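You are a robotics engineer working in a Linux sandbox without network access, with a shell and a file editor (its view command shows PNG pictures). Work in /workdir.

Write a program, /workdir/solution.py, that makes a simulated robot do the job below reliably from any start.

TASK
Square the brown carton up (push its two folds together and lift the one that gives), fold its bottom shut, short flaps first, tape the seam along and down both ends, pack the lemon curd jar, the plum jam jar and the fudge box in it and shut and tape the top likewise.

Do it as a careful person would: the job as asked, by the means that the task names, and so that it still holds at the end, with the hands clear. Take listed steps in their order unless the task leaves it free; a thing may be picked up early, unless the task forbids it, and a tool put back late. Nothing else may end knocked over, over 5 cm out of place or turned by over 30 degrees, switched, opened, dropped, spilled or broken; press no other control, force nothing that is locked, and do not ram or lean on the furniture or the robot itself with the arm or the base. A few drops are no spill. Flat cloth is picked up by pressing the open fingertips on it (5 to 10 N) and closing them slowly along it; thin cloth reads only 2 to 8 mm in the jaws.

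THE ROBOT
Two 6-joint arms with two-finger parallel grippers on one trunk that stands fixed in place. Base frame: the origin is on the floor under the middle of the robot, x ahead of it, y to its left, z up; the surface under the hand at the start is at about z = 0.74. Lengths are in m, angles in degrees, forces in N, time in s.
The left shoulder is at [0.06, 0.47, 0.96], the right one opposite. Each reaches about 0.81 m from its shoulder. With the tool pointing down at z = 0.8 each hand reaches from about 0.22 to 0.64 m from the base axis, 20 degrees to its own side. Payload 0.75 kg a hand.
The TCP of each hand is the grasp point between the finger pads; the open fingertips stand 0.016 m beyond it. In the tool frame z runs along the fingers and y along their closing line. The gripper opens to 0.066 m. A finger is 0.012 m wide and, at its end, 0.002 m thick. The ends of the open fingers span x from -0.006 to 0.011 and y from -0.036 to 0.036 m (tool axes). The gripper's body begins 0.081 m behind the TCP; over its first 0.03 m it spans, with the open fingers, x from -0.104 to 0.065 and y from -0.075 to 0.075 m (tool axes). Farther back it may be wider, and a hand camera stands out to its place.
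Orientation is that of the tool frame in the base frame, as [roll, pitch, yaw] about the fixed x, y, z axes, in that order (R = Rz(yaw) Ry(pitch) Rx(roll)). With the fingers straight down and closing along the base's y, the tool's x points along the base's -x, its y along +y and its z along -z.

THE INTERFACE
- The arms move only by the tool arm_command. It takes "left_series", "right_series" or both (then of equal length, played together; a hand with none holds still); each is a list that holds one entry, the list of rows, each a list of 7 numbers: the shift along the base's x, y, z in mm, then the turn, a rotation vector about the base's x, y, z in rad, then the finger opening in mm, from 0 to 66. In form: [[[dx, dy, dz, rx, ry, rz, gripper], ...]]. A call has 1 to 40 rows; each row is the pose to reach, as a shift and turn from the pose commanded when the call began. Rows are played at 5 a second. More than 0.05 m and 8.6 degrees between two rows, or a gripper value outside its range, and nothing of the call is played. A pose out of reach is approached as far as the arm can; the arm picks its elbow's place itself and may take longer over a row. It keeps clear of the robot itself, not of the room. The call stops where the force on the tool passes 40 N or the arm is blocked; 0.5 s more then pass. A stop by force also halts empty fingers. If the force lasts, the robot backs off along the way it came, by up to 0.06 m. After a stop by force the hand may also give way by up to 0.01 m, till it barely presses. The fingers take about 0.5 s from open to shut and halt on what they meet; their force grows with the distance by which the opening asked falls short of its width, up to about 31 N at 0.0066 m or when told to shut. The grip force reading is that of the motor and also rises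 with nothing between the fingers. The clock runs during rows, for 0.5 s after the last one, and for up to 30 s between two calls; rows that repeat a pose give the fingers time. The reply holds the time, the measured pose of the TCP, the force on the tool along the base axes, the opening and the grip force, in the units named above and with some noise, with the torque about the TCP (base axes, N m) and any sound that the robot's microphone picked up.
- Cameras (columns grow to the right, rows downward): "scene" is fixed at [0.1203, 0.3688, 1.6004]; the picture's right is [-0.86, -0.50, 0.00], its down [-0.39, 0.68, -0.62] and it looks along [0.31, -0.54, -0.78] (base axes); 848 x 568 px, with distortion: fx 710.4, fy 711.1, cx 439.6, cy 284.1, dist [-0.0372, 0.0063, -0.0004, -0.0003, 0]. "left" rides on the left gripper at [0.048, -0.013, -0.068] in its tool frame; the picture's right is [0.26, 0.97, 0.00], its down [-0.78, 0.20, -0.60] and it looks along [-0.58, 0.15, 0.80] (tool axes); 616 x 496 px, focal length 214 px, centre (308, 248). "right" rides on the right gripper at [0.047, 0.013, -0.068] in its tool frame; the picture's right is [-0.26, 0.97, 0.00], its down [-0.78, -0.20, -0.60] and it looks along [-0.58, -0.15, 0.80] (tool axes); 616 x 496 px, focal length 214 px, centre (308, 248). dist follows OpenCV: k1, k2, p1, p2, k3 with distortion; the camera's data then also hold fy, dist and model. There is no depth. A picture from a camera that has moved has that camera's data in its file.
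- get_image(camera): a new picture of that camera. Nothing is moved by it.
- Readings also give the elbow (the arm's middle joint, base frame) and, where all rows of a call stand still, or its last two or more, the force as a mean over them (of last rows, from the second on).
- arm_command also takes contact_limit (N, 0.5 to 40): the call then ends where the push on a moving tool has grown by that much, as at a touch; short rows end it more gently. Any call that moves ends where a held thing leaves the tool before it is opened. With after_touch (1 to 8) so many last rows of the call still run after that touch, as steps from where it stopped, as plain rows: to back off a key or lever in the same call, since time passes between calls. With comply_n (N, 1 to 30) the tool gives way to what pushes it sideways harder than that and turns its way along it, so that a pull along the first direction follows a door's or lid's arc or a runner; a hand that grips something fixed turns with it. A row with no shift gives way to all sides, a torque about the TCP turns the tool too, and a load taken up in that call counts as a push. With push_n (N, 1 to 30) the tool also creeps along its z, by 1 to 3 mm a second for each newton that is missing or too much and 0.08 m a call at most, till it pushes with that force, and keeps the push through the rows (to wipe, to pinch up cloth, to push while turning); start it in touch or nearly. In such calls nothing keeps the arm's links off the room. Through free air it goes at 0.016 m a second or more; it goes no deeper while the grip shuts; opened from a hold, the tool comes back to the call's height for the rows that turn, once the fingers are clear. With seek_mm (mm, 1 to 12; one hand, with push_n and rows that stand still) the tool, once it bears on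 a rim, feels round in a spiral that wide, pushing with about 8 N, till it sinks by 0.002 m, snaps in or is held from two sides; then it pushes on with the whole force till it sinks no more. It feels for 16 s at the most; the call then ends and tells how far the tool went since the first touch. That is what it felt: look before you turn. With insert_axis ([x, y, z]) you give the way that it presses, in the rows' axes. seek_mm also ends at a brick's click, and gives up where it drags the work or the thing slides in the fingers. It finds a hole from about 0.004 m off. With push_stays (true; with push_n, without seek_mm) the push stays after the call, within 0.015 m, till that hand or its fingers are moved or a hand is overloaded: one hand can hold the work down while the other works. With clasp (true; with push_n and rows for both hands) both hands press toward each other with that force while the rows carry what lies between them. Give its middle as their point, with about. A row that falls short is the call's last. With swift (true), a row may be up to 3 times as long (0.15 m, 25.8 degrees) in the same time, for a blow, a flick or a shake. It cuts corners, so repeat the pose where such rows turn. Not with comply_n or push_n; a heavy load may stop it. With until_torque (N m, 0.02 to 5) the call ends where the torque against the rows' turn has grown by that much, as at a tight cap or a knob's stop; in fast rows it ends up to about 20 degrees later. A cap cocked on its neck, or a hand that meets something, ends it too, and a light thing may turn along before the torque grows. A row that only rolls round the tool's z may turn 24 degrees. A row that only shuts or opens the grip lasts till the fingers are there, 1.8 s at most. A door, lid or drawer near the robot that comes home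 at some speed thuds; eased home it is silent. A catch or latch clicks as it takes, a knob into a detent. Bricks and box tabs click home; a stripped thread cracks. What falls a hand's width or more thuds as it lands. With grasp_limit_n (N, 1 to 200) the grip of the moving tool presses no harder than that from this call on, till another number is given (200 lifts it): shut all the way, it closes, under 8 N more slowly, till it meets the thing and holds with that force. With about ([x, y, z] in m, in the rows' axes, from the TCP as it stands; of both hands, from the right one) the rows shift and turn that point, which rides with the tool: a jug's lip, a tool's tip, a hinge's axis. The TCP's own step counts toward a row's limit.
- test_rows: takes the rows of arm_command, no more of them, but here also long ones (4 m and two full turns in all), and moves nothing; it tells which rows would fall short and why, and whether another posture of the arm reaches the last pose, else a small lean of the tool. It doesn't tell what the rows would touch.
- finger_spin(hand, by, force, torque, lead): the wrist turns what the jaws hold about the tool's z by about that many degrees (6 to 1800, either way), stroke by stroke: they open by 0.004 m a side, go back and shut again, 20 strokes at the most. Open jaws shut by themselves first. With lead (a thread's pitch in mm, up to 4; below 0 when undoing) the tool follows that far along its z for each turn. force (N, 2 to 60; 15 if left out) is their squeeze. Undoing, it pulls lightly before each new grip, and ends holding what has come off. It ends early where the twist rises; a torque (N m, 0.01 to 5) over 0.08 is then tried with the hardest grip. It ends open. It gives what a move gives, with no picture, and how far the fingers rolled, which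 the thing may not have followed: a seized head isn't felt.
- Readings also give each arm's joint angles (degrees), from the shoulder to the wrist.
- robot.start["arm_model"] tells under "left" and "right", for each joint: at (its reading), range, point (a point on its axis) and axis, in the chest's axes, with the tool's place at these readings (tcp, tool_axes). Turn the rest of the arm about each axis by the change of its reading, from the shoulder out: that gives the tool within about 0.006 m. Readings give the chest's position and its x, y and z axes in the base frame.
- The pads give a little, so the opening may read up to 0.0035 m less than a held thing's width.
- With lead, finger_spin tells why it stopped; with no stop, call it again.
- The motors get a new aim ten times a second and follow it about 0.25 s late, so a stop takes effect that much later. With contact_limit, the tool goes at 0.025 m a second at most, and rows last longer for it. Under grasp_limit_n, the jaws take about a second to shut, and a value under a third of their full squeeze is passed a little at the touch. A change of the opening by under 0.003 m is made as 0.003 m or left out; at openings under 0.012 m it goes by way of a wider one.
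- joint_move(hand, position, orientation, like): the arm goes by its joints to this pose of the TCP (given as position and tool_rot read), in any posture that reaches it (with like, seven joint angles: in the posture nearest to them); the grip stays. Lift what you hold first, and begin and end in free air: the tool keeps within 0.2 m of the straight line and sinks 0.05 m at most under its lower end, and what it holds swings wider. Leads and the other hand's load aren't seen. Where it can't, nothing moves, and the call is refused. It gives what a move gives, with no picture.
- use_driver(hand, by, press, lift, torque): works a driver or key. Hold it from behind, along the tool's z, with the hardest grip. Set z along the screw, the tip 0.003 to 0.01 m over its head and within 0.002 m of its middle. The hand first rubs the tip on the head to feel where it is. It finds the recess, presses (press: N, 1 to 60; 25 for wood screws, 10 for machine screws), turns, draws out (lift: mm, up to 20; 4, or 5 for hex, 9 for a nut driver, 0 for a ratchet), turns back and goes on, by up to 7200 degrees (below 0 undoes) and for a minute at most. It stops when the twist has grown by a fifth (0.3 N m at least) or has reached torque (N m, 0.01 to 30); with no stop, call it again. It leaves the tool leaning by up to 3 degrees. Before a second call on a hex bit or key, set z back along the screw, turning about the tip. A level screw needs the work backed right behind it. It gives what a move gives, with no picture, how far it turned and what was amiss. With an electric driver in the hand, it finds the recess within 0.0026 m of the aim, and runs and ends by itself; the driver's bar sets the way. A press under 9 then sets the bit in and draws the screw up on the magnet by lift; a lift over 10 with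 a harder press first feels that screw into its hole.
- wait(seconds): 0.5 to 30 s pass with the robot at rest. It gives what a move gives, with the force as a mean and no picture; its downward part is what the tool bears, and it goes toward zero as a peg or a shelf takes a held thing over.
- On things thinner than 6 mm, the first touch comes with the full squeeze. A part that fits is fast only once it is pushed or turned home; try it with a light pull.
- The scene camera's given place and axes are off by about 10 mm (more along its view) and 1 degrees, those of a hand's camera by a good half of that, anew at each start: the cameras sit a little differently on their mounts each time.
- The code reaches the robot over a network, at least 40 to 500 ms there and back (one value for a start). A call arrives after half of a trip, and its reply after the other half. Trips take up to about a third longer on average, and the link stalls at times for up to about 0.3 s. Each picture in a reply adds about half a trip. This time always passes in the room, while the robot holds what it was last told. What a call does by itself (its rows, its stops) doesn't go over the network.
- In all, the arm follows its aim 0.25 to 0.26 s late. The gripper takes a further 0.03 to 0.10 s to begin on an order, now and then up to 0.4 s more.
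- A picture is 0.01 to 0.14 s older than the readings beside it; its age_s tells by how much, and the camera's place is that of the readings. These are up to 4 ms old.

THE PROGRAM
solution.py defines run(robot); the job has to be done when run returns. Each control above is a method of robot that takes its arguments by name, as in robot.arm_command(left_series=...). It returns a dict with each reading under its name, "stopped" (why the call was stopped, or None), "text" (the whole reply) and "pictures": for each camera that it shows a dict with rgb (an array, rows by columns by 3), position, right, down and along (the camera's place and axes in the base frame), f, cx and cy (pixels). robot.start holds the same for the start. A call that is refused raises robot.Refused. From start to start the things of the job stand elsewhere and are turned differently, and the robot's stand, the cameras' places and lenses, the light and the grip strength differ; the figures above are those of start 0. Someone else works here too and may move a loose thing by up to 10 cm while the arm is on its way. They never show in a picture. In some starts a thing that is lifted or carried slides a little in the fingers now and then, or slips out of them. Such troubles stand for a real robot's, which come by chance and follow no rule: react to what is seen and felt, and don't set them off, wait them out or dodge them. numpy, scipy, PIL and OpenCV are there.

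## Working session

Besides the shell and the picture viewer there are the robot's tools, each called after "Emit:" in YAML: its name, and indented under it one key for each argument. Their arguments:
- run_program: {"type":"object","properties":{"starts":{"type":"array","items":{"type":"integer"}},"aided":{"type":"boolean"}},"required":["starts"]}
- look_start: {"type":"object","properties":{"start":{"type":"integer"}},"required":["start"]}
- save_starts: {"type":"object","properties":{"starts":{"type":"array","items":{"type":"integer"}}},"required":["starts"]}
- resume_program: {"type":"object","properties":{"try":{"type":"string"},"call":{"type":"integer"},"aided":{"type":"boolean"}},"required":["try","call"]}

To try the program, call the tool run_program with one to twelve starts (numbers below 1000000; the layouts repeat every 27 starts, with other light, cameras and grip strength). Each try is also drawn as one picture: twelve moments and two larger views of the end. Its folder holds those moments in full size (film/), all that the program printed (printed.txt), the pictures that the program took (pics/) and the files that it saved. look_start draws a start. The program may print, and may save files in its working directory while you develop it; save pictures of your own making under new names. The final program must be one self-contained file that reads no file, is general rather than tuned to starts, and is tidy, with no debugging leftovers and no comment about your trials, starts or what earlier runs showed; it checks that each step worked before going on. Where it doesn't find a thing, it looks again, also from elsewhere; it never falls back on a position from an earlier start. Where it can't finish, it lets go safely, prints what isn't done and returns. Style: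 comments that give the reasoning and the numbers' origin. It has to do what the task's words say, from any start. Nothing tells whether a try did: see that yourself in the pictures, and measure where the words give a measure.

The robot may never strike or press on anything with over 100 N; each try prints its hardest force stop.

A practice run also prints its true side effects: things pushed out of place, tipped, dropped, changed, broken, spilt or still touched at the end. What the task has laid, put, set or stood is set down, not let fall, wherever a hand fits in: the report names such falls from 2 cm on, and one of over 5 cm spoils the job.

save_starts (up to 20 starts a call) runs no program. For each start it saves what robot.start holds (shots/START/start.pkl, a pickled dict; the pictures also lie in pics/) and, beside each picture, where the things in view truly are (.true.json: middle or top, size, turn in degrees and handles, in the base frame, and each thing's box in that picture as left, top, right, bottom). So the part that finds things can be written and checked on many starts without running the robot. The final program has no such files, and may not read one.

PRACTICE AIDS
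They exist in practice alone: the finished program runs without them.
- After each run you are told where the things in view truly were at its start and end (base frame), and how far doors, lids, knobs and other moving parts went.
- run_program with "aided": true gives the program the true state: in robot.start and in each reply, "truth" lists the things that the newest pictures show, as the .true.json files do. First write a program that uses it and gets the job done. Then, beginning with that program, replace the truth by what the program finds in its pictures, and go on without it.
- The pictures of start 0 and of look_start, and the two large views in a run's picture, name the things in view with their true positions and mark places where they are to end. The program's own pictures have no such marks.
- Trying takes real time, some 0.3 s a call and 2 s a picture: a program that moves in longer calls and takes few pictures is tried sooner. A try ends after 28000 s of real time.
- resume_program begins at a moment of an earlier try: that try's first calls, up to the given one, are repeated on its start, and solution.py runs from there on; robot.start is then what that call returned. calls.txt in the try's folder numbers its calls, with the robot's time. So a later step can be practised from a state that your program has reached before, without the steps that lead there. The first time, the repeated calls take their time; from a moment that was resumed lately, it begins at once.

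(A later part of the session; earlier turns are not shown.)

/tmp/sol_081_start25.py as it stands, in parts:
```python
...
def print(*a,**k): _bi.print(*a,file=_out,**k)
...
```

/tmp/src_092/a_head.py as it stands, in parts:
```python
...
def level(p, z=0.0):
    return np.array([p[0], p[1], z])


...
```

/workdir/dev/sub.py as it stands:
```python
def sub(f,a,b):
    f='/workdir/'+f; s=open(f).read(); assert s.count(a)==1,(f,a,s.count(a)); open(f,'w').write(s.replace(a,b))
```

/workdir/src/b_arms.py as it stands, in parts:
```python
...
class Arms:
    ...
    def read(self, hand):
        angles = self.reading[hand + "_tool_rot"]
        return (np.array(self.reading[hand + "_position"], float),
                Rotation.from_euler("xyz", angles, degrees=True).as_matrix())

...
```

```bash
cd /workdir; cat src/g3_folder.py
```

```text
class Folder(Worker):
    """Folds the flaps. A fingertip's place is given as s, inward from a flap's hinge, and its
    height above that; its force as a push inward and a press down."""

    @staticmethod
    def fold_arc(moment, angles=(0, 20, 45, 70, 90), radii=(0.056,) * 5):
        """Places and forces of a fingertip that folds a flap."""
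        return [(r * sind(a), r * cosd(a) + 0.002, (moment / r * min(1, a / 20) + 1) * cosd(a),
                 (moment / r + 2) * sind(a)) for a, r in zip(angles, radii)]

    def creasing(self, hand, top, inward, s, height, opening=66, push=0.0, press=0.0):
        """The inner fingertip at a short flap, the other one behind it. The tool leans along the
        hinge as far as the arm needs to reach."""
        box = self.eyes.carton
        R = frame(-Z + 0.18 * inward + (0.15 if top == BOTTOM_UP else 0.55) * box.n, -box.u)
        point = level(box.centre, top - CARD + height) + (s - LENGTH / 2) * inward
        tip = TIP + Y * np.sign(R[:, 1] @ inward) * opening / 2000
        return (*touching(hand, point, R, tip, push * inward - press * Z), opening)

    def crease(self, top, ends, holding=None):
        """Folds short flaps down and pinches them against their walls, so that they stay shut
        by themselves: a long flap jams on one that has sprung back by more than 9 degrees.

        `ends` gives each creasing hand's way into the carton. `holding(s, height, push, press)`
        is the left hand's pose where it folds the other flap just level and keeps it there.
        """
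        arms = self.arms

        def poses(s, height, push=0.0, press=0.0, opening=66):
            return {hand: self.creasing(hand, top, inward, s, height, opening, push, press)
                    for hand, inward in ends.items()}

        way = [(-0.025, 0.055, 0, 0)] + self.fold_arc(SHORT_MOMENT, radii=(0.055,) * 3 + (0.052, 0.045))
        arms.go(0.07, **together([dict(poses(*step), **({"left": holding(*step)} if holding else {}))
                                  for step in way]))
        arms.go(0.06, **poses(0.042, -0.028, press=6, opening=60))
        for s, opening in ((0.03, 40), (0.02, 26), (0.014, 19), (0.01, 14)):
            arms.go(0.03, hold=1, **poses(s, -0.028, press=6, opening=opening))
        arms.go(0.08, **poses(0.04, -0.022, press=4, opening=60))
        arms.go(0.15, **together([poses(0.04, 0.04), poses(-0.03, 0.11)]))

    def crease_bottom(self):
        def ends():
            return {hand: side * self.eyes.carton.u for hand, side in SIDE.items()}
        self.arms.swing(**{hand: self.creasing(hand, BOTTOM_UP, inward, -0.04, 0.11) for hand, inward in ends().items()})
        self.eyes.box("bottom up", "left", "right")
        self.crease(BOTTOM_UP, ends())
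        self.eyes.box("creased", "left", "right")

    def across(self, top, s, height, dip, push=0.0, press=0.0, yaw=0):
        """The left fingertips, side by side, at the left long flap. They stay on the near half of
        the carton, since the tape starts at the far end."""
        box = self.eyes.carton
        point = level(box.centre, top + height) + ((WIDTH + CARD) / 2 - s) * box.n - 0.04 * box.u
        R = slanted(about(Z, yaw) @ -box.n, dip, True)
        return (*touching("left", point, R, EDGE, -push * box.n - press * Z), 50 + yaw / 2)

    def on_seam(self, top, height=0.0, press=12):
        """One left fingertip on each long flap, and the camera looking along the seam."""
        return self.across(top, (WIDTH + CARD) / 2 + 0.004, height, 28, press=press, yaw=30)

    def straddling(self, top, along, s, height, push=0.0, press=0.0):
        """The right hand's upper fingertip at the right long flap. When that flap is shut, the
        lower one lies on the wall and backs the carton against the left hand."""
        box = self.eyes.carton
        point = level(box.centre, top + height) + (s - (WIDTH + CARD) / 2) * box.n + along * box.u
        R = frame(box.n * cosd(50) - Z * sind(50), box.n)
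        return (*touching("right", point, R, TIP + 0.033 * Y, push * box.n - press * Z), 66)

    def take_over_seam(self, top, along):
        """With both long flaps down, the left hand slides on over the seam and keeps them so."""
        self.arms.go(0.08, left=[self.across(top, 0.058, 0.008, 28, press=3), self.on_seam(top, 0.008, 3),
                                 self.on_seam(top, 0.002)])
        self.arms.go(right=[self.straddling(top, along, 0.02, 0.03), self.straddling(top, along, -0.06, 0.11)])

    def shut_long_flaps(self):
        """Both long flaps are folded at once, since the empty carton would tip under one push."""
        arms = self.arms
        top, shut = (UPRIGHT, "top shut") if self.eyes.carton.state == "top ajar" else (BOTTOM_UP, "bottom shut")
        arms.swing(left=self.across(top, -0.07, 0.1, 35), right=self.straddling(top, -0.04, -0.06, 0.11))
        self.eyes.box(self.eyes.carton.state, "left", "right")
        for way in ([(-0.03, 0.06, 0, 0)], self.fold_arc(LONG_MOMENT, radii=(0.058, 0.059, 0.061, 0.057, 0.054))):
            arms.go(0.06, left=[self.across(top, s, height, 35, push, press) for s, height, push, press in way],
                    right=[self.straddling(top, -0.04, *step) for step in way])
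        self.take_over_seam(top, -0.04)
        self.eyes.box(shut, "left", "right")

    def spreading(self, s, height, push=0.0, press=0.0):
        """Each hand's outer fingertip at a long top flap; here s and the push count outward."""
        box, poses = self.eyes.carton, {}
        for hand, side in SIDE.items():
            R = frame(-Z + (0.45 * box.u - 0.55 * box.n if hand == "left" else 0.3 * box.n), box.n)
            point = level(box.centre, UPRIGHT + height) + (WIDTH / 2 + s) * side * box.n - 0.02 * box.u
            poses[hand] = (*touching(hand, point, R, TIP - 0.033 * side * Y, push * side * box.n - press * Z), 66)
        return poses

    def spread_long_flaps(self):
        """Folds both long top flaps outward at once; they rest 55 degrees out, which lets the
        gripper's camera and mount come down far enough to set the goods on the floor."""
        self.arms.swing(**self.spreading(-0.02, 0.14))
        self.eyes.box("upright", "left", "right")
        way = [(-0.02, 0.11), (-0.02, 0.055)] + self.fold_arc(LONG_MOMENT, (0, 20, 45, 70, 90, 105), (0.055,) * 6)
        way += [(0.055, 0.01), (0.04, 0.05), (0.03, 0.15)]
        self.arms.go(0.08, **together([self.spreading(*step) for step in way]))
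        self.eyes.box("spread", "left", "right")

    def shut_top(self):
        """The goods leave room to crease only the far short flap; the left hand keeps the near one
        down, one fingertip by its hinge, until the right long flap lies over both."""
        arms, eyes, top = self.arms, self.eyes, UPRIGHT

        def holding(s, height, push=0.0, press=0.0):
            box = eyes.carton
            point = level(box.centre, top - CARD + height) + (1.2 * s - LENGTH / 2) * box.u + 0.035 * box.n
            return (*touching("left", point, slanted(-box.n, 70, True), EDGE - 0.024 * Y,
                              push * box.u - 1.5 * press * Z), 44)

        arms.swing(**self.spreading(0.03, 0.15))
        eyes.box(eyes.carton.state, "left", "right")
        arms.swing(left=holding(-0.035, 0.14), right=self.creasing("right", top, -eyes.carton.u, -0.04, 0.14))
        self.crease(top, {"right": -eyes.carton.u}, holding)
        arms.swing(right=self.straddling(top, 0.02, -0.1, 0.12))
        eyes.box("half shut", "right")
        lead_in = [(-0.095, 0.025, 0, 0), (-0.045, 0.042, 2, 0)]
        way = lead_in + self.fold_arc(LONG_MOMENT, radii=(0.058, 0.059, 0.061, 0.055, 0.05))
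        arms.go(0.06, right=[self.straddling(top, 0.02, *step) for step in way])
        arms.go(left=[holding(0.045, 0.04), holding(0.045, 0.14)])
        # The right hand pushes back as hard as the left one pushes: where the carton gives way,
        # the fingertip comes down too near the hinge to fold the flap.
        arms.swing(left=self.across(top, -0.115, 0.1, 35))
        way = lead_in + self.fold_arc(LONG_MOMENT, radii=(0.058, 0.059, 0.061, 0.061, 0.058))
        arms.go(0.06, left=[self.across(top, s, height, 35, push, press) for s, height, push, press in way],
                right=[self.straddling(top, 0.02, 0.05, 0.002, step[2], 7) for step in way])
        self.take_over_seam(top, 0.02)
        eyes.box("top shut", "left", "right")
```

```bash
cd /workdir; cat runs/099_start56/printed.txt | head -20; ls runs/099_start56 runs/099_start56/film; grep -ah "top flap" runs/094_start5*/result* 2>/dev/null | head -3
```

```text
The bottom is taped.
The top is taped.
runs/099_start56:
calls.txt
film
film.png
pics
printed.txt
solution.py

runs/099_start56/film:
00_0s.png
01_31s.png
02_60s.png
03_98s.png
04_126s.png
05_161s.png
06_204s.png
07_261s.png
08_324s.png
09_454s.png
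10_565s.png
11_691s.png
```

```bash
cd /workdir; python3 - <<'E'
exec(open('dev/sub.py').read())
sub('src/g3_folder.py','((0.03, 40), (0.02, 26), (0.014, 19), (0.01, 14))','((0.03, 40), (0.02, 27), (0.015, 21), (0.011, 17))')
sub('src/g3_folder.py','''        by themselves: a long flap jams on one that has sprung back by more than 9 degrees.
''','''        by themselves: folded by 160 degrees, they spring back to about level. A long flap would
        jam on one that stands up by more than 9 degrees.
''')
E
awk 'length>112 {print FILENAME":"FNR": "length}' src/*.py | wc -l; awk 'length>118 {print FILENAME":"FNR": "$0}' src/*.py
python3 - <<'E'
import ast,re,collections,glob
s=''.join(open(f).read() for f in sorted(glob.glob('/workdir/src/[a-g]*.py')))
t=ast.parse(s)
use=collections.Counter()
for n in ast.walk(t):
    if isinstance(n,ast.Name) and isinstance(n.ctx,ast.Load): use[n.id]+=1
    if isinstance(n,ast.Attribute) and isinstance(n.ctx,ast.Load): use[n.attr]+=1
for n in ast.walk(t):
    if isinstance(n,(ast.FunctionDef,ast.ClassDef)) and not use[n.name] and not n.name.startswith('__'): print('def',n.name)
    if isinstance(n,ast.Name) and isinstance(n.ctx,ast.Store) and not use[n.id] and n.id!='_': print('var',n.id,n.lineno)
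    if isinstance(n,ast.Attribute) and isinstance(n.ctx,ast.Store) and not use[n.attr]: print('attr',n.attr)
    if isinstance(n,ast.FunctionDef):
        names={m.id for m in ast.walk(n) if isinstance(m,ast.Name) and isinstance(m.ctx,ast.Load)}
        for a in n.args.args:
            if a.arg not in names and a.arg not in('self','_'): print('arg',n.name,a.arg)
        for m in ast.walk(n):
            if isinstance(m,ast.Name) and isinstance(m.ctx,ast.Store) and m.id not in names and m.id!='_': print('local',n.name,m.id)
    if isinstance(n,(ast.Import,ast.ImportFrom)):
        for a in n.names:
            if not use[a.asname or a.name]: print('import',a.name)
E
```

```text
43
src/d_fit.py:108:         outer = (self.sample(covered, pixels[:, None] + np.array([[2.0], [4.0]]) * normals[:, None]) < 0.5).all(axis=1)
src/d_fit.py:161:                 weight = 1 / (noises ** 2 + reach ** 2 / 10) / (1 + ((misses - rows @ step) / (1 + share * reach)) ** 2) ** 2
src/d_fit.py:190:         slope = np.c_[normals, -(normals * local[:, :2]).sum(axis=1) / local[:, 2]] * scale[:, None] @ view.camera()[1].T
src/e_shapes.py:117:         return [("card", placed(parts, np.array([x, y, TABLE - min(part[:, 2].min() for part in parts)]), np.eye(3)), [])]
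src/f_eyes.py:50:             mount = R.T @ (given["position"] - p), R.T @ np.column_stack([given[k] for k in ("right", "down", "along")])
src/f_eyes.py:128:             lambda values: SHAPES[size](values, foot), guess, [0.03, 0.03, 20], self.reckon(views), radius, 90 * (size != JAR),
src/f_eyes.py:129:             lambda values: all(np.linalg.norm(values[:2] - other) > 0.04 for other in taken), len(sizes) > 1) for size in sizes})
src/f_eyes.py:179:             state, fit = likeliest({state: self.match_carton(state, views, self.carton.values, 0.2, 90) for state in names})
src/f_eyes.py:188:         for name in [name for name in loose if not self.find_good(name, SIZES[name], views, self.goods[name].values, 0.13)]:
src/f_eyes.py:244:         fit = self.match(lambda values: gun_layers(*grip(values)), np.zeros(6), [0.012, 0.002, 0.008, 0.03, 0.2, 0.03], [view])
src/f_eyes.py:262:         stations += [(end * half * X + (top - down) * Z, end * X) for end in (-1, 1) for down in np.arange(0.01, tail + 0.001, 0.01)]
src/g1_goods.py:195:         stores = [store for store in stores if all(np.linalg.norm(level(other.centre) - store) > 0.08 for other in others)]
src/g1_goods.py:213:             return good.packed or good.centre[1] < beyond + 0.1 and not good.lying and self.best_grip("right", good, [], [0])
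src/g2_former.py:42:                     return arms.comfort(hand, *(raised(pose, TABLE + height) for pose in way for height in (0.02, 0.16)))
src/g2_former.py:94:         arms.go(0.03, left=[stop(left, -1.5 * Z), stop(left + 0.026 * u, 3 * u - 1.5 * Z)], right=pusher(right, -2 * u - 5 * Z))
src/g2_former.py:144:             return {hand: (*touching(hand, level(now.centre + side * (lever * now.n - (LENGTH / 2 + CARD + gap) * now.u), z),
src/g3_folder.py:48:         self.arms.swing(**{hand: self.creasing(hand, BOTTOM_UP, inward, -0.04, 0.11) for hand, inward in ends().items()})
src/g3_keeper.py:148:                     + (length * cosd(angle) - GUN[2] / 2 * (1 - sind(angle))) * Z, R) for angle, (p, R) in poses.items()]
src/g5_job.py:70:             arms.shift(0.08, **{hand: -0.04 * arms.aim(hand)[1][:, 2] for hand in SIDE if arms.aim(hand)[0][2] < CLEAR})
local search score
local search score
arg compare tally
local compare tally
attr doubt
```

```bash
cd /workdir; sed -n 1,107p src/f_eyes.py; sed -n 213,228p src/f_eyes.py; sed -n 257,272p src/f_eyes.py
```

```text
# ---------------------------------------------------------------- the eyes

# Where the left and the right hand look over the table from: x, y, the yaw that the camera faces
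# and the fingers' dip. The turned wrists also bring out the joints' offsets.
LOOKOUTS = [((0.28, 0.12, -15, 90), (0.28, -0.36, 15, 90)), ((0.44, 0.15, 15, 70), (0.44, -0.4, -20, 75)),
            ((0.35, 0.04, -40, 72), (0.3, -0.74, 10, 90))]
# Each new look over the table is from somewhat elsewhere.
LOOKOUT_SHIFTS = np.array([[0, 0, 0], [0.03, -0.05, 0], [0, 0.05, 0.02]])
EVERYWHERE = (0.45, -0.35, 0), 0.65    # the middle and the radius of what the arms reach
MATCH = 0.62    # the least score of a fit that is believed


def likeliest(fits):
    """The key and the fit with the best score, of fits that may be None."""
    return max(fits.items(), key=lambda item: item[1].score if item[1] else 0)


class Eyes:
    """Finds the things with the hand cameras, and learns from that where the hands truly are."""

    def __init__(self, arms):
        self.arms = arms
        # A root of the covariance of both arms' joint offsets, in degrees.
        self.joint_doubt = np.diag([1.0, 1, 1, 3, 3, 3] * 2)
        self.mounts, self.whites = {}, {}
        self.goods, self.gun, self.carton = {}, None, None
        self.gun_grip = None    # the gun's middle and axes, in tool axes
        self.shots = [(hand, arms.robot.start["pictures"][hand], arms.read(hand)) for hand in SIDE]
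        self.shifts = itertools.cycle(LOOKOUT_SHIFTS)

    def shoot(self, hand):
        return hand, self.arms.robot.get_image(camera=hand)["pictures"][hand], self.arms.read(hand)

    def develop(self, shots):
        return [View(hand, picture, read, self.mounts[hand], self.whites[hand]) for hand, picture, read in shots]

    def views(self, *hands):
        return self.develop([self.shoot(hand) for hand in hands])

    def calibrate(self, shots):
        """Takes each camera's white from the table, and its place on the hand from where it shows
        the open fingers. They alone are dark in all of its pictures."""
        for hand in SIDE:
            pictures = [picture for taken_by, picture, _ in shots if taken_by == hand]
            pixels = pictures[-1]["rgb"].reshape(-1, 3).astype(np.float32)
            self.whites[hand] = np.median(pixels[pixels[:, 1] >= np.percentile(pixels[:, 1], 60)], axis=0)
            (p, R), given = next(read for taken_by, _, read in shots if taken_by == hand), pictures[0]
            mount = R.T @ (given["position"] - p), R.T @ np.column_stack([given[k] for k in ("right", "down", "along")])
            brightest = np.max([picture["rgb"] for picture in pictures], axis=0)
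            view = View(hand, dict(given, rgb=brightest), (0 * Z, np.eye(3)), mount, self.whites[hand])
            view.slack = 0.007, 0.012
            fit = max((Fit(finger_shape, [0], [1], [view], reach) for reach in (20, 40)), key=lambda fit: fit.score)
            self.mounts[hand] = fit.views[0].camera() if fit.score > 0 else mount

    def reckon(self, views):
        """Gives the views the poses and the slack that follow from what is known of the joints."""
        for view in views:
            view.pose = self.arms.by_offsets(view.hand, view.read)
            view.joint_slack = jacobian(view.hand, *view.pose) @ np.split(self.joint_doubt, 2)[view.hand == "right"]
            view.slack = 0.0025, 0.014
        return views

    def learn(self, fit):
        """Takes over what a fit says about the hands. The offsets stay a little in doubt, since
        they also stand for the joints' play."""
        arms, (change, covariance) = self.arms, fit.joints
        for hand, part in zip(SIDE, np.split(self.joint_doubt @ change, 2)):
            arms.offsets[hand][JOINTS] += part
        self.joint_doubt = np.linalg.cholesky(self.joint_doubt @ covariance @ self.joint_doubt.T + 0.02 * np.eye(12))
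        for view in fit.views:
            p, R = arms.by_offsets(view.hand, view.read)
            if np.array_equal(view.read[0], arms.read(view.hand)[0]):
                arms.error[view.hand] = view.pose[0] - p, view.pose[1] @ R.T

    @staticmethod
    def match(shape, guess, spread, views, radius=0, turn=0, allowed=lambda values: True, thorough=False):
        """The best fit at the guess or, failing that, within a radius and a turn of it; or None.
        A thorough search is not content with a fit that is only fair."""
        best, guess = None, np.array(guess, float)
        places = filter(allowed, search(shape, guess, views, radius, turn) if radius else ())
        for rough in itertools.chain([guess], itertools.islice(places, 5)):
            for reach in (14, 30, 60):
                fit = Fit(shape, rough, spread, views, reach)
                if allowed(fit.values) and fit.score > (best.score if best else MATCH):
                    best = fit
                if best and best.score > 0.85:
                    return best
            if best and not thorough:
                break
        return best

    # ------------------------------------------------------------ finding in given views

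    def match_carton(self, state, views, guess, radius, turn):
        _, angle, upper, _ = STATES[state]
        # Flaps stand still until they are first folded; shut ones are held.
        flaps = [1 if state in ("flat", "lying") or fold == 90 else 8 if fold else 3 for fold in upper]
        spread = [0.03, 0.03, 10, 1 if state == "flat" else 5 if state in ("lying", "bottom up") else 2, *flaps]
        return self.match(carton_shape(state), [*guess, angle, *upper], spread, self.reckon(views), radius, turn)

    def take_carton(self, state, fit):
        self.learn(fit)
        self.carton = Carton(level(fit.values), fit.values[2])
        self.carton.state, self.carton.angle, self.carton.flaps = state, fit.values[3], fit.values[4:]

        self.take_carton(state, fit)
        return self.unmoved("carton", before, self.carton) if steady else self.carton

    def good(self, name, hand, foot=TABLE):
        """Also makes sure that no good near it has been moved, perhaps into the hand's way."""
        before, (view,) = self.goods[name], self.views(hand)
        for other, good in list(self.goods.items()):
            if other != name and not good.packed and np.linalg.norm(good.centre - before.centre) < 0.22:
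                self.find_good(other, [good.size], [view], good.values, 0.11)
                self.unmoved(other, good, self.goods[other])
        if foot > TABLE:    # the carton's floor lies in shade
            view.light *= 4
        if not self.find_good(name, [before.size], [view], before.values, 0.12, foot):
            raise Trouble(f"the {name} is not to be seen")
        return self.unmoved(name, before, self.goods[name])

    def strip(self, top, tail=0.04):
        """How plainly the hands see tape on both sides of the seam, every 0.01 m along it and
        down the end walls. Each camera counts for the faces that are turned to it."""
        box, half = self.carton, LENGTH / 2 + CARD
        stations = [(along * X + top * Z, Z) for along in np.linspace(-0.095, 0.095, 20)]
        stations += [(end * half * X + (top - down) * Z, end * X) for end in (-1, 1) for down in np.arange(0.01, tail + 0.001, 0.01)]
        seen = np.zeros((len(stations), 2))
        for view in self.views(*SIDE):
            view.pose = self.arms.pose(view.hand)
            for sides, (place, normal) in zip(seen, stations):
                place = box.centre + box.axes @ place
                if (view.camera()[0] - place) @ box.axes @ normal > 0:
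                    shown = view.shows("tape", place + np.outer(np.r_[-12:-4, 5:13] / 1000, box.n))
                    sides[:] = np.maximum(sides, np.nan_to_num(shown).reshape(2, -1).mean(axis=1))
        return seen.min(axis=1)
```

```bash
cd /workdir; cat src/d_fit.py
```

```text
# ---------------------------------------------------------------- fitting shapes to pictures

# How much a pixel looks like a thing, from 0 to 1, given r = log(red / green) and
# y = log(green / blue) less those of the table. The things' own (r, y) are noted beside them.
COLOURS = {
    "card": lambda r, y: np.where((r > 0.36) | (r < -0.1) | (y > 3 * np.abs(r) + 0.12) | (y < r - 0.15),
                                  np.nan, (r + y / 2 - 0.1) / 0.2),    # 0.19, 0.25; the rest may hide it
    "tape": lambda r, y: np.minimum((r + y / 4 - 0.28) / 0.22, y / 0.3),                    # 0.40, 0.85
    "gun": lambda r, y: (r + y / 4 - 0.22) / 0.2,                                           # tape, or red
    "red": lambda r, y: (r - y / 2 - 0.25) / 0.3,                                           # 1.05, 0.10
    "gold": lambda r, y: np.minimum((y - 2.3 * np.abs(r)) / 0.3, (y - 0.15) / 0.4),         # 0.22, 0.90
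    "jar": lambda r, y: np.maximum(COLOURS["gold"](r, y), (r - y - 0.04) / 0.15),           # gold, or 1.07, -0.67
    "teal": lambda r, y: (-r - 0.04) / 0.14,                                                # -0.23, 0.02
}
NEAR = 0.01    # shapes are cut off this far in front of the lens


class View:
    """A hand camera's picture, with the pose that the hand was read to have.

    `pose` is where the hand is reckoned to be. The columns of `joint_slack` are the likely ways,
    as shift and turn, in which the joints' offsets put it off that; `slack` is how far it may
    be off beyond those, in m and rad.
    """

    def __init__(self, hand, picture, read, mount, white):
        self.hand, self.read, self.mount = hand, read, mount
        self.pose, self.joint_slack, self.slack = read, 0, (0, 0)
        self.focal, self.middle = picture["f"], np.array([picture["cx"], picture["cy"]]) - 0.5
        self.rgb = picture["rgb"].astype(np.float32)
        log = np.log(cv2.GaussianBlur(self.rgb, (0, 0), 0.8) + 4) - np.log(white + 4).astype(np.float32)
        self.r, self.y, self.light = log[..., 0] - log[..., 1], log[..., 1] - log[..., 2], np.exp(log[..., 0])
        self.fields = {}

    def field(self, colour):
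        """How much each pixel has a colour. It is NaN on the dark grey robot, which may hide a
        thing, and wherever it is too dark to tell."""
        if colour == "light":
            return self.light
        if colour == "dark":
            return np.clip((0.62 - self.light) / 0.25, 0, 1)
        if colour not in self.fields:
            grey = np.hypot(self.r, self.y) < 0.25
            self.fields[colour] = np.where(self.light < np.where(grey, 0.36, 0.12), 0 if colour == "tape" else np.nan,
                                           np.clip(COLOURS[colour](self.r, self.y), 0, 1)).astype(np.float32)
        return self.fields[colour]

    def ignore(self, part):
        """Blanks out what a convex part, given in tool axes, hides."""
        pixels = self.pixels((part - self.mount[0]) @ self.mount[1])
        cv2.fillConvexPoly(self.light, cv2.convexHull(pixels.astype(np.int32)), 0)

    def camera(self):
        p, R = self.pose
        return p + R @ self.mount[0], R @ self.mount[1]

    def local(self, points):
        eye, axes = self.camera()
        return (points - eye) @ axes

    def pixels(self, local):
        return self.middle + self.focal * local[:, :2] / np.maximum(local[:, 2:], NEAR)

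    def shows(self, colour, points):
        """How much each point has a colour in the picture; NaN where that cannot be seen."""
        local = self.local(points)
        return np.where(local[:, 2] > NEAR, self.sample(self.field(colour), self.pixels(local)[None])[0], np.nan)

    def ribs(self, jar, end):
        """How much one end of a lying jar looks like its lid, which is golden and, unlike lemon
        curd, uneven in brightness round its side."""
        arc = np.array([cosd(angle) * Z + sind(angle) * jar.n for angle in range(-40, 41, 2)]) * JAR[0] / 2
        points = jar.centre + end * 0.027 * jar.u + arc
        return np.nansum(self.shows("gold", points[1:]) * np.abs(np.diff(np.log(self.shows("light", points) + 0.1))))

    @staticmethod
    def sample(image, pixels):
        return cv2.remap(image, pixels.astype(np.float32), None, cv2.INTER_LINEAR, borderValue=(np.nan,) * 3)

    def outline(self, parts, shown):
        """Points on the outline of convex parts, where it belongs to the first `shown` of them:
        each as a mix of all their corners, and with its outward direction in the picture."""
        corners = self.local(np.vstack(parts))
        every, covered = np.eye(len(corners)), np.zeros(self.rgb.shape[:2], np.float32)
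        mixes, normals, first = [every[:0]], [np.zeros((0, 2))], 0
        for number, part in enumerate(parts):
            mix, first = every[first:first + len(part)], first + len(part)
            depth = mix @ corners[:, 2]
            i, j = np.nonzero((depth > NEAR)[:, None] & (depth <= NEAR))
            cut = ((depth[i] - NEAR) / (depth[i] - depth[j]))[:, None]
            mix = np.vstack([mix[depth > NEAR], (1 - cut) * mix[i] + cut * mix[j]])
            if len(mix) < 3:
                continue
            pixels = self.pixels(mix @ corners)
            hull = cv2.convexHull(pixels.astype(np.float32), returnPoints=False)[:, 0]
            cv2.fillConvexPoly(covered, np.round(16 * pixels[hull]).astype(np.int32), 1, shift=4)
            for a, b in zip(hull, np.roll(hull, -1)) if number < shown else ():
                # A point every 3 mm or so, and closer on what is right before the lens.
                step = np.clip(0.04 * (mix[[a, b]] @ corners[:, 2]).max(), 0.001, 0.003)
                count = int(np.linalg.norm((mix[b] - mix[a]) @ corners) / step) + 1
                mixes.append(mix[a] + ((np.arange(count) + 0.5) / count)[:, None] * (mix[b] - mix[a]))
                normals.append(np.tile(unit((pixels[b] - pixels[a])[::-1] * (1, -1)), (count, 1)))
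        mixes, normals = np.vstack(mixes), np.vstack(normals)
        if not len(mixes):
            return mixes, normals
        pixels = self.pixels(mixes @ corners)
        outer = (self.sample(covered, pixels[:, None] + np.array([[2.0], [4.0]]) * normals[:, None]) < 0.5).all(axis=1)
        return mixes[outer], normals[outer]

    def edges(self, colour, pixels, normals, reach):
        """How far along its normal from each pixel the colour ends, if within reach; else NaN.
        Also tells where both sides of the pixel can be seen at all."""
        window = int(np.clip(reach / 4, 2, 6))
        steps = np.arange(-reach - window - 1, reach + window + 2)
        line = pixels[:, None] + steps[:, None] * normals[:, None]
        runs = sliding_window_view(self.sample(self.field(colour), line), window, axis=1).mean(axis=2)
        drop = runs[:, :2 * reach + 1] - runs[:, -2 * reach - 1:]
        offsets = np.arange(-reach, reach + 1)
        best = (np.nan_to_num(drop) - 0.3 * np.abs(offsets) / reach).argmax(axis=1)
        rows = np.arange(len(best))
        # The colour scales are not linear, so the exact place is where the raw picture is steepest.
        steep = np.nan_to_num(np.diff(self.sample(self.rgb, line), axis=1) ** 2).sum(axis=2) + 1
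        around = np.arange(-2, 2)
        weight = steep[rows[:, None], (best + window + 1)[:, None] + around]
        place = offsets[best] + weight @ (around + 0.5) / weight.sum(axis=1)
        return np.where(np.nan_to_num(drop[rows, best]) > 0.35, place, np.nan), np.isfinite(drop[:, reach])


class Fit:
    """A shape fitted to its outline in some views, together with the hands' errors.

    `shape(values)` gives layers, each as a colour, convex parts of that colour, and parts that
    may hide them. `spread` says how far each value may be from its guess. The outline is first
    sought within `reach` pixels.
    """

    def __init__(self, shape, guess, spread, views, reach):
        self.views = views = [copy.copy(view) for view in views]
        guess, spread, starts = np.array(guess, float), np.array(spread, float), [view.pose for view in views]
        # The unknowns, in units of their spreads: the values, both arms' joint offsets, and
        # what is left of each view's error.
        count, size = len(guess), len(guess) + 12 + 6 * len(views)
        slacks = np.zeros((len(views), 6, size))
        for i, view in enumerate(views):
            slacks[i, :, count:count + 12] = view.joint_slack
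            slacks[i, :, count + 12 + 6 * i:count + 18 + 6 * i] = np.diag(np.repeat(view.slack, 3))
        state = np.zeros(size)
        for reach in [max(3, int(reach * 0.7 ** max(0, i - 1))) for i in range(4 + int(2 * np.log(reach)))]:
            layers = shape(guess + spread * state[:count])
            changed = [shape(guess + spread * state[:count] + 0.01 * change) for change in np.diag(spread)]
            found, self.tally = [np.zeros((0, size + 2))], np.zeros((len(views), 2), int)
            for k, (colour, parts, hiding) in enumerate(layers):
                corners = np.vstack(parts + hiding)
                moves = np.array([np.vstack(other[k][1] + other[k][2]) - corners for other in changed]) / 0.01
                for view, slack, tally in zip(views, slacks, self.tally):
                    found.append(self.compare(view, slack, tally, colour, parts, hiding, moves, reach))
            found = np.vstack(found)
            rows, misses, noises, step = found[:, :-2], found[:, -2], found[:, -1], np.zeros(size)
            for share in (2, 1, 0.5, 0.3, 0.2):    # points that do not follow the others lose their say
                weight = 1 / (noises ** 2 + reach ** 2 / 10) / (1 + ((misses - rows @ step) / (1 + share * reach)) ** 2) ** 2
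                covariance = np.linalg.inv(rows.T * weight @ rows + np.eye(size))
                step = covariance @ (rows.T * weight @ misses - state)
            state += step
            for view, (p, R), off in zip(views, starts, slacks @ state):
                view.pose = p + off[:3], from_vector(off[3:]) @ R
        self.values, self.doubt = guess + spread * state[:count], spread * np.sqrt(np.diag(covariance)[:count])
        self.joints = state[count:count + 12], covariance[count:count + 12, count:count + 12]
        self.confirmed, plain = self.tally.sum(axis=0)
        # The score is the share of the outline that was confirmed, less something for how far the
        # unknowns had to go: each view accounts for about 4 of that surprise. The 10 keeps a few
        # chance points from making a match.
        self.surprise = state @ state
        self.score = self.confirmed / (plain + 10) - (self.surprise / (20 + 25 * len(views))) ** 2

    @staticmethod
    def compare(view, slack, tally, colour, parts, hiding, moves, reach):
        """For each point of the outline that has an edge near it: how the unknowns move it along
        its normal, how far off the edge is, and the noise of that, all in pixels. Adds to the
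        tally how many points were confirmed, and how many were in plain sight."""
        mixes, normals = view.outline(parts + hiding, len(parts))
        if not len(mixes):
            return np.zeros((0, slack.shape[1] + 2))
        points = mixes @ np.vstack(parts + hiding)
        local = view.local(points)
        miss, plain = view.edges(colour, view.pixels(local), normals, reach)
        found, scale = np.isfinite(miss), view.focal / local[:, 2]
        close = np.nan_to_num(np.abs(miss), nan=99) < 2 + 0.001 * scale
        tally += close.sum(), (close | plain).sum()
        slope = np.c_[normals, -(normals * local[:, :2]).sum(axis=1) / local[:, 2]] * scale[:, None] @ view.camera()[1].T
        rows = -np.c_[slope, np.cross(points - view.pose[0], slope)] @ slack
        rows[:, :len(moves)] = ((mixes @ moves) * slope).sum(axis=2).T
        # Half a pixel and half a millimetre, but as if an outline held only 20 such findings,
        # since neighbouring points share their faults.
        noise = (0.5 + 0.0005 * scale) * np.sqrt(max(1, found.sum() / 20))
        return np.c_[rows, miss, noise][found]


def search(shape, guess, views, radius, turn):
    """Rough places for a shape whose first values are x, y and yaw, within a radius and a turn
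    of the guess: those where the most of it falls on its colours. Yields the best first."""
    layers, middle = shape(guess), level(guess)
    step = max(0.008, np.ptp(np.vstack(layers[0][1]), axis=0).max() / 20)
    xy = np.mgrid[-radius:radius:step, -radius:radius:step, 0:1].reshape(3, -1).T
    yaws = np.arange(-(turn // 10), turn // 10 + 1) * 10
    scores = np.zeros((len(yaws), len(xy)))
    for colour, parts, _ in layers:
        inner = np.vstack([part.mean(axis=0) + f * (part[::len(part) // 8] - part.mean(axis=0))[:8]
                           for part in parts for f in (0.5, 0.9)])
        for view in views:
            for score, yaw in zip(scores, yaws):
                points = middle + xy[:, None] + (inner - middle) @ about(Z, yaw).T
                pixels = view.pixels(view.local(points.reshape(-1, 3))).reshape(len(xy), -1, 2)
                score += np.nan_to_num(view.sample(view.field(colour), pixels)).mean(axis=1)
    while scores.max() > 0.1:
        k, i = np.unravel_index(scores.argmax(), scores.shape)
        yield np.r_[guess[:2] + xy[i, :2], guess[2] + yaws[k], guess[3:]]
        scores[np.ix_(np.abs(yaws - yaws[k]) < 25, np.linalg.norm(xy - xy[i], axis=1) < 0.04)] = 0
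```

```bash
cd /workdir; grep -n "\.confirmed\|\.tally\|\.surprise\|\.doubt" src/*.py dev/spy.py dev/harness.py dev/dry*.py dev/mock*.py | cut -c1-150; awk 'length>112 && FILENAME!~/d_fit|f_eyes/ {print FILENAME":"FNR": "$0}' src/*.py; sed -n 58,266p src/g1_goods.py
```

```text
src/d_fit.py:152:            found, self.tally = [np.zeros((0, size + 2))], np.zeros((len(views), 2), int)
src/d_fit.py:156:                for view, slack, tally in zip(views, slacks, self.tally):
src/d_fit.py:167:        self.values, self.doubt = guess + spread * state[:count], spread * np.sqrt(np.diag(covariance)[:count])
src/d_fit.py:169:        self.confirmed, plain = self.tally.sum(axis=0)
src/d_fit.py:173:        self.surprise = state @ state
src/d_fit.py:174:        self.score = self.confirmed / (plain + 10) - (self.surprise / (20 + 25 * len(views))) ** 2
dev/spy.py:74:    print(f"[{REC.n}] {'look' if f else 'NO'} {tag} {sub} {''.join(x.hand[0] for x in views)} s{g.score:.2f} u{g.surprise:.0f}",np.round
src/e_shapes.py:31:     return [("gold", [drum(x, y, JAR[0] / 2, foot + 0.052, foot + JAR[2])], [drum(x, y, 0.028, foot, foot + 0.05)])]
src/e_shapes.py:117:         return [("card", placed(parts, np.array([x, y, TABLE - min(part[:, 2].min() for part in parts)]), np.eye(3)), [])]
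src/g1_goods.py:195:         stores = [store for store in stores if all(np.linalg.norm(level(other.centre) - store) > 0.08 for other in others)]
src/g1_goods.py:213:             return good.packed or good.centre[1] < beyond + 0.1 and not good.lying and self.best_grip("right", good, [], [0])
src/g2_former.py:16:                 poses[hand] = (*touching(hand, point, R, PAD, pull * unit(point - before + 1e-9) - press * Z), 66)
src/g2_former.py:41:                     way = [flat.toward(goal, f).carry(flat, (flat.centre + spot, R)) for f in np.linspace(0, 1, 5)]
src/g2_former.py:42:                     return arms.comfort(hand, *(raised(pose, TABLE + height) for pose in way for height in (0.02, 0.16)))
src/g2_former.py:94:         arms.go(0.03, left=[stop(left, -1.5 * Z), stop(left + 0.026 * u, 3 * u - 1.5 * Z)], right=pusher(right, -2 * u - 5 * Z))
src/g2_former.py:105:                     right=[pusher(arc(angle), push * unit(left - arc(angle)) - press * Z) for angle, push in steps])
src/g2_former.py:144:             return {hand: (*touching(hand, level(now.centre + side * (lever * now.n - (LENGTH / 2 + CARD + gap) * now.u), z),
src/g2_former.py:170:                                      -SIDE[hand] * force * axis), gap) for hand, (z, camera, gap) in tools.items()}
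src/g2_former.py:242:         arms.swing(left=(np.array([0.38, 0.15, 1.05]), slanted(-Y, 40, True)), right=(*raised(way()[0], 0.085), 50))
src/g3_folder.py:48:         self.arms.swing(**{hand: self.creasing(hand, BOTTOM_UP, inward, -0.04, 0.11) for hand, inward in ends().items()})
src/g3_folder.py:82:         top, shut = (UPRIGHT, "top shut") if self.eyes.carton.state == "top ajar" else (BOTTOM_UP, "bottom shut")
src/g3_folder.py:85:         for way in ([(-0.03, 0.06, 0, 0)], self.fold_arc(LONG_MOMENT, radii=(0.058, 0.059, 0.061, 0.057, 0.054))):
src/g3_folder.py:97:             poses[hand] = (*touching(hand, point, R, TIP - 0.033 * side * Y, push * side * box.n - press * Z), 66)
src/g3_folder.py:105:         way = [(-0.02, 0.11), (-0.02, 0.055)] + self.fold_arc(LONG_MOMENT, (0, 20, 45, 70, 90, 105), (0.055,) * 6)
src/g3_keeper.py:32:         return tipped(max(range(0, 31, 5), key=lambda a: min(self.arms.comfort("right", tipped(a)), 12) - a / 100))
src/g3_keeper.py:79:         others = [roll, Thing(eyes.carton.centre, eyes.carton.yaw, (LENGTH, WIDTH, 2 * CLEAR)), *eyes.goods.values()]
src/g3_keeper.py:111:         arms.go(0.06, right=[pad(0 * Z, -9 * Z), pad(-0.17 * away, -9 * Z - 5 * away), pad(0.03 * Z - 0.17 * away)])
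src/g3_keeper.py:142:             return gun.centre + gun.axes @ end, frame(gun.u * sind(lean) - Z * cosd(lean), side * gun.axes[:, 1])
src/g3_keeper.py:148:                     + (length * cosd(angle) - GUN[2] / 2 * (1 - sind(angle))) * Z, R) for angle, (p, R) in poses.items()]
src/g5_job.py:70:             arms.shift(0.08, **{hand: -0.04 * arms.aim(hand)[1][:, 2] for hand in SIDE if arms.aim(hand)[0][2] < CLEAR})
    def best_grip(self, hand, good, others, tilts=range(-70, 71, 5), offset=0):
        """The grip that has the most room and the least tilt; or None.

        The fingers close level, across the fudge box or the jar. Tilting about the closing line
        adds reach, and so does an offset from the fudge box's middle; for that last resort less
        margin will do.
        """
        best = None
        for yaw, side, tilt in itertools.product(good.closing_yaws(), (1, -1), tilts):
            R = about(heading(yaw), tilt) @ frame(-Z, side * heading(yaw))
            point = good.centre - offset * (good.size == FUDGE) * unit(level(R[:, 2]) + 1e-6)
            pose = level(point, good.grip_height(tilt)), R
            margin = self.arms.comfort(hand, pose, raised(pose, 0.05), raised(pose, 0.1))
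            if margin < 6 - 150 * offset:
                continue
            room = clearance(pose, others)
            score = (2000 * min(room, 0.025) + 4 * min(margin, 12) - abs(tilt)
                     - abs(inverse(hand, *pose)[6]) / 20)
            if room > 0.004 and (best is None or score > best[0]):
                best = score, pose

    def best_put(self, hand, good, pose, place, size, others):
        """How a good that is held by this grip had best stand at a place, with this size along
        its axes; or None. It is turned as suits this arm and the right one, if that takes it next."""
        choices = []
        for yaw in range(0, 360, 15):
            there = Good(level(place, TABLE + size[2] / 2), yaw, size)
            goal = there.carry(good, pose)
            margin = self.arms.comfort(hand, goal, raised(goal, 0.05), raised(goal, 0.1))
            if margin >= 8 and clearance(goal, others) > 0.004:
                wrist = np.abs(inverse(hand, *goal) - inverse(hand, *pose))[4:].sum()
                choices.append((wrist / 30 - min(margin, 15), yaw, there))
        for _, _, there in sorted(choices):
            if there.lying and hand == "right":
                # With its lid toward the shoulder, the jar is easiest to stand up.
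                if there.u @ unit(level(shoulder(hand) - place)) > 0.85:
                    return there
            elif hand == "right" or self.best_grip("right", there, others, range(-40, 41, 10)):
                return there
            elif there.round:
                break
        return None

    def pick(self, hand, name, pose):
        """Takes a good and lifts it over the others. Returns the pose that the hand took it in."""
        arms, good = self.arms, self.eyes.goods[name]

        def look():
            seen = good if good.lying else self.eyes.good(name, hand)
            return seen.centre + pose[0] - good.centre, about(Z, seen.turn_from(good)) @ pose[1]
        self.make_way(hand)
        arms.swing(**{hand: (*raised(pose, 0.1), 66)})
        grip = look()
        arms.go(0.1, **{hand: raised(grip, 0.04)})
        # Seen from less than 0.05 m above, a lid mirrors the room and loses its colour.
        if arms.point(hand, self.eyes.mounts[hand][0])[2] > good.top + 0.05:
            grip = look()
        arms.settle(**{hand: raised(grip, 0.035)})
        arms.shift(0.08, **{hand: -0.035 * Z})
        # Friction alone leaves the hand up to 0.008 m short.
        if arms.pose(hand)[0][2] > grip[0][2] + 0.012:
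            raise Trouble(f"the hand does not come down to the {name}")
        arms.settle(1, **{hand: grip})
        arms.grip(hand, 200 if good.round else FUDGE_GRIP)
        self.taken = hand, name, arms.pose(hand)
        self.check_held(hand, name)
        arms.go(0.1, **{hand: raised(grip, 0.11)})
        self.check_held(hand, name)
        return self.taken[2]

    def holds(self, hand, name):
        return abs(self.arms.width(hand) - 1000 * self.eyes.goods[name].width) < 7

    def check_held(self, hand, name):
        if not self.holds(hand, name):
            raise Trouble(f"the fingers do not hold the {name}")

    def put(self, hand, pose):
        """Sets down what the hand holds in this pose, and lifts the hand clear."""
        arms = self.arms
        arms.swing(**{hand: raised(pose, 0.11)})
        arms.go(0.12, **{hand: raised(pose, 0.02)})
        arms.settle(1, **{hand: raised(pose, 0.02)})
        self.taken = None
        arms.set_down(hand, 0.02)
        arms.release(hand)
        arms.shift(0.12, **{hand: 0.1 * Z})

    def put_back(self):
        """After a trouble: a good that is still held goes back to where it was taken from."""
        if not self.taken:
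            return
        arms, (hand, name, pose) = self.arms, self.taken
        arms.grip(hand, arms.holding[hand])    # fingers that have just lost it are still closing
        if self.holds(hand, name):
            if np.linalg.norm(level(arms.pose(hand)[0] - pose[0])) > 0.02:
                arms.rise(CLEAR, [hand])
                arms.swing(**{hand: (level(pose[0], CLEAR), pose[1])})
                self.put(hand, pose)
            else:
                arms.go(0.06, **{hand: pose})
        self.taken = None

    def move_good(self, hand, name, pose, there):
        """Carries a good to a free place on the table."""
        planned = self.eyes.goods[name]
        if planned.lying:
            # From the grip the camera would look along the jar, so it is seen from above first.
            above = planned.centre + 0.12 * Z, slanted(unit(level(planned.centre - shoulder(hand))), 90, False)
            self.make_way(hand)
            self.arms.swing(**{hand: (*drawn_in(hand, above), 66)})
            seen = self.eyes.good(name, hand)
            if seen.u @ planned.u < 0:    # its lid is at the other end, which calls for another plan
                return
            pose = seen.carry(planned, pose)
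        pose = self.pick(hand, name, pose)
        pose, self.eyes.goods[name] = there.carry(self.eyes.goods[name], pose), there
        self.put(hand, pose)
        self.eyes.good(name, hand)

    def handover_places(self, name):
        """Free places beside the carton, the nearest to the right arm first. The table reaches
        0.04 m past x = 0.33 and y = 0.085, and as far left as any good has stood."""
        places = [np.array([x, y, 0]) for x in np.arange(0.33, 0.5, 0.02)
                  for y in np.arange(max(0.085, self.leftmost - 0.01), -0.08, -0.02)]
        free = [place for place in places if self.eyes.carton.distance(place) > 0.055
                and all(np.linalg.norm(level(other.centre) - place) > 0.1 for other in self.others(name))]
        return sorted(free, key=lambda place: np.linalg.norm(place - shoulder("right")))

    def plan_move(self, name, stores, offset):
        """The hand, the grip and the place for a good's next move toward the store; or None.

        A jar that has fallen over is stood up by a grip that leans over its lid by about half of
        the quarter turn. Where no arm can take it so, it is first moved as it lies.
        """
        good, others = self.eyes.goods[name], self.others(name)
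        stores = [store for store in stores if all(np.linalg.norm(level(other.centre) - store) > 0.08 for other in others)]
        ways = [([tilt], JAR) for tilt in (35, 45, 55) if good.lying] + [(range(-70, 71, 5), good.size)]
        for (tilts, size), hand in itertools.product(ways, ("right", "left")):
            pose = self.best_grip(hand, good, others, tilts, offset)
            for place in () if not pose else stores if hand == "right" else self.handover_places(name):
                there = self.best_put(hand, good, pose, place, size, others)
                if there:
                    return hand, name, pose, there
        return None

    def clear_goods(self):
        """Stands the goods beyond the gun, where the right hand can take them from above."""
        goods = self.eyes.goods
        self.leftmost = max(self.leftmost, *(good.centre[1] for good in goods.values()))
        beyond = self.eyes.gun.centre[1] - 0.2
        stores = [np.array([x, beyond - y, 0]) for x, y in ((0.36, 0.11), (0.47, 0), (0.36, 0))]

        def stored(good):
            return good.packed or good.centre[1] < beyond + 0.1 and not good.lying and self.best_grip("right", good, [], [0])
        for _ in range(10):
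            waiting = sorted((name for name, good in goods.items() if not stored(good)),
                             key=lambda name: np.linalg.norm(goods[name].centre - shoulder("right")))
            if not waiting:
                return
            plans = (self.plan_move(name, stores, offset) for offset in (0, 0.015, 0.03) for name in waiting)
            plan = next(filter(None, plans), None)
            if not plan:
                break
            self.move_good(*plan)
        raise Trouble("no hand can take the " + " or the ".join(waiting))

    def pack(self, name):
        """Puts a good in its place in the carton, with the fingers closing along its length.

        The fudge box goes across the near end, tipped so that the gripper's rail stays inside
        the flaps. The jars come down well clear of it, and are then slid up to it, out of the
        far flap's sweep.
        """
        arms, eyes = self.arms, self.eyes
        good = eyes.goods[name]
        pose = self.best_grip("right", good, self.others(name), [0])
        if not pose:
            raise Trouble(f"the right hand cannot take the {name} from above")
        depth = self.pick("right", name, pose)[0][2] - TABLE
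        along, aside, tip, slide = PACKING[name]

        def goal():
            box = eyes.carton
            R = about(box.n, tip) @ frame(-Z, -box.u)
            height = depth * cosd(tip) + good.width / 2 * sind(tip)
            return level(box.centre, TABLE + 2 * CARD + height) + along * box.u + aside * box.n, R

        def lookout():
            return level(eyes.carton.centre, CLEAR + 0.02), frame(-Z, -eyes.carton.u)
        arms.swing(right=swung("right", lookout(), -10))
        arms.swing(right=lookout())
        eyes.box("spread", "right")
        arms.go(0.12, right=[raised(goal(), 0.17), raised(goal(), 0.11)])
        arms.settle(right=raised(goal(), 0.11))
        self.check_held("right", name)
        arms.shift(0.08, right=-0.07 * Z)
        arms.set_down("right", 0.04)
        if arms.pose("right")[0][2] > goal()[0][2] + 0.015:
            raise Trouble(f"the {name} does not come down to the carton's floor")
        if slide:
            arms.shift(0.05, right=0.008 * Z - slide * eyes.carton.u)
            arms.set_down("right", 0.006)
        self.taken, there = None, arms.pose("right")
        eyes.goods[name] = Good(level(there[0], good.centre[2] + 2 * CARD), eyes.carton.yaw + 90, good.size)
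        arms.release("right", 1000 * good.width + 8)
        arms.go(0.1, right=[raised(there, 0.1), raised(there, 0.17), (*lookout(), 66)])
        eyes.good(name, "right", TABLE + 2 * CARD)
```

```bash
cd /workdir; cp -r src /tmp/src_099; sed -n 88,106p src/g2_former.py; sed -n 138,147p src/g2_former.py; sed -n 164,171p src/g2_former.py; sed -n 74p dev/spy.py; awk 'length>112 && FILENAME~/d_fit|f_eyes/ && length<=118 {print FILENAME":"FNR": "$0}' src/*.py
```

```text
        for hand, pose in (("left", stop(left)), ("right", pusher(right))):
            arms.correct(hand, (pose[0][2] - arms.pose(hand)[0][2]) * Z)

        # The left fingertips slide the blank against the right ones. They barely press meanwhile,
        # since they would wedge on the table.
        right = arms.point("right", upper)
        arms.go(0.03, left=[stop(left, -1.5 * Z), stop(left + 0.026 * u, 3 * u - 1.5 * Z)], right=pusher(right, -2 * u - 5 * Z))
        left, hinge = level(arms.point("left", TIP), left[2]), level(right - WIDTH * u, TABLE + CARD)
        arms.go(0.03, left=stop(left, u - 6 * Z))
        if arms.point("left", TIP)[2] > left[2] + 0.004:
            raise Trouble("the left fingertips have slid onto the flat carton")

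        def arc(angle):
            return hinge + WIDTH * (u * cosd(angle) + Z * sind(angle))

        def pushing(*steps, press=0):
            arms.go(0.05, left=[stop(left, push * u - 3 * Z) for _, push in steps],
                    right=[pusher(arc(angle), push * unit(left - arc(angle)) - press * Z) for angle, push in steps])
            if arms.point("left", TIP)[2] > left[2] + 0.007:
        arms, box, goal = self.arms, self.eyes.carton, Thing(self.eyes.carton.centre, -97)
        if abs(goal.turn_from(box)) < 15:
            return

        def pushing(f, gap=0.0, z=TABLE + 0.1):
            now, lever = box.toward(goal, f), -0.09 * np.sign(goal.turn_from(box))
            return {hand: (*touching(hand, level(now.centre + side * (lever * now.n - (LENGTH / 2 + CARD + gap) * now.u), z),
                                     slanted(side * goal.u, 35, True), TIP), 0) for hand, side in SIDE.items()}
        arms.rise(CLEAR)
        arms.swing(**pushing(0, 0.04, CLEAR))
        def clasp(point, axis, half, force=0.0, f=0.0):
            left, right = (about(axis, roll + f * turn) @ Z for roll in rolls)
            # The left hand dips, or its shoulder would reach its limit.
            tools = {"left": (-axis * cosd(8) - Z * sind(8), left, 0),
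                     "right": (axis * cosd(GRIPPING) + right * sind(GRIPPING), right, opening)}
            return {hand: (*touching(hand, point + SIDE[hand] * half * axis, frame(z, np.cross(z, camera)), PAD,
                                     -SIDE[hand] * force * axis), gap) for hand, (z, camera, gap) in tools.items()}

    print(f"[{REC.n}] {'look' if f else 'NO'} {tag} {sub} {''.join(x.hand[0] for x in views)} s{g.score:.2f} u{g.surprise:.0f}",np.round(v[:3],3) if tag in('carton','good','gun') else np.round(v*1000).astype(int),o)
src/d_fit.py:13:     "jar": lambda r, y: np.maximum(COLOURS["gold"](r, y), (r - y - 0.04) / 0.15),           # gold, or 1.07, -0.67
src/d_fit.py:45:             self.fields[colour] = np.where(self.light < np.where(grey, 0.36, 0.12), 0 if colour == "tape" else np.nan,
src/d_fit.py:68:         return np.where(local[:, 2] > NEAR, self.sample(self.field(colour), self.pixels(local)[None])[0], np.nan)
src/d_fit.py:75:         return np.nansum(self.shows("gold", points[1:]) * np.abs(np.diff(np.log(self.shows("light", points) + 0.1))))
src/f_eyes.py:37:         return [View(hand, picture, read, self.mounts[hand], self.whites[hand]) for hand, picture, read in shots]
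src/f_eyes.py:54:             fit = max((Fit(finger_shape, [0], [1], [view], reach) for reach in (20, 40)), key=lambda fit: fit.score)
src/f_eyes.py:61:             view.joint_slack = jacobian(view.hand, *view.pose) @ np.split(self.joint_doubt, 2)[view.hand == "right"]
src/f_eyes.py:71:         self.joint_doubt = np.linalg.cholesky(self.joint_doubt @ covariance @ self.joint_doubt.T + 0.02 * np.eye(12))
src/f_eyes.py:101:         return self.match(carton_shape(state), [*guess, angle, *upper], spread, self.reckon(views), radius, turn)
src/f_eyes.py:145:             self.arms.swing(**{hand: (*drawn_in(hand, (shift + (x, y, 1.11), slanted(heading(yaw), dip, False))), 66)
```

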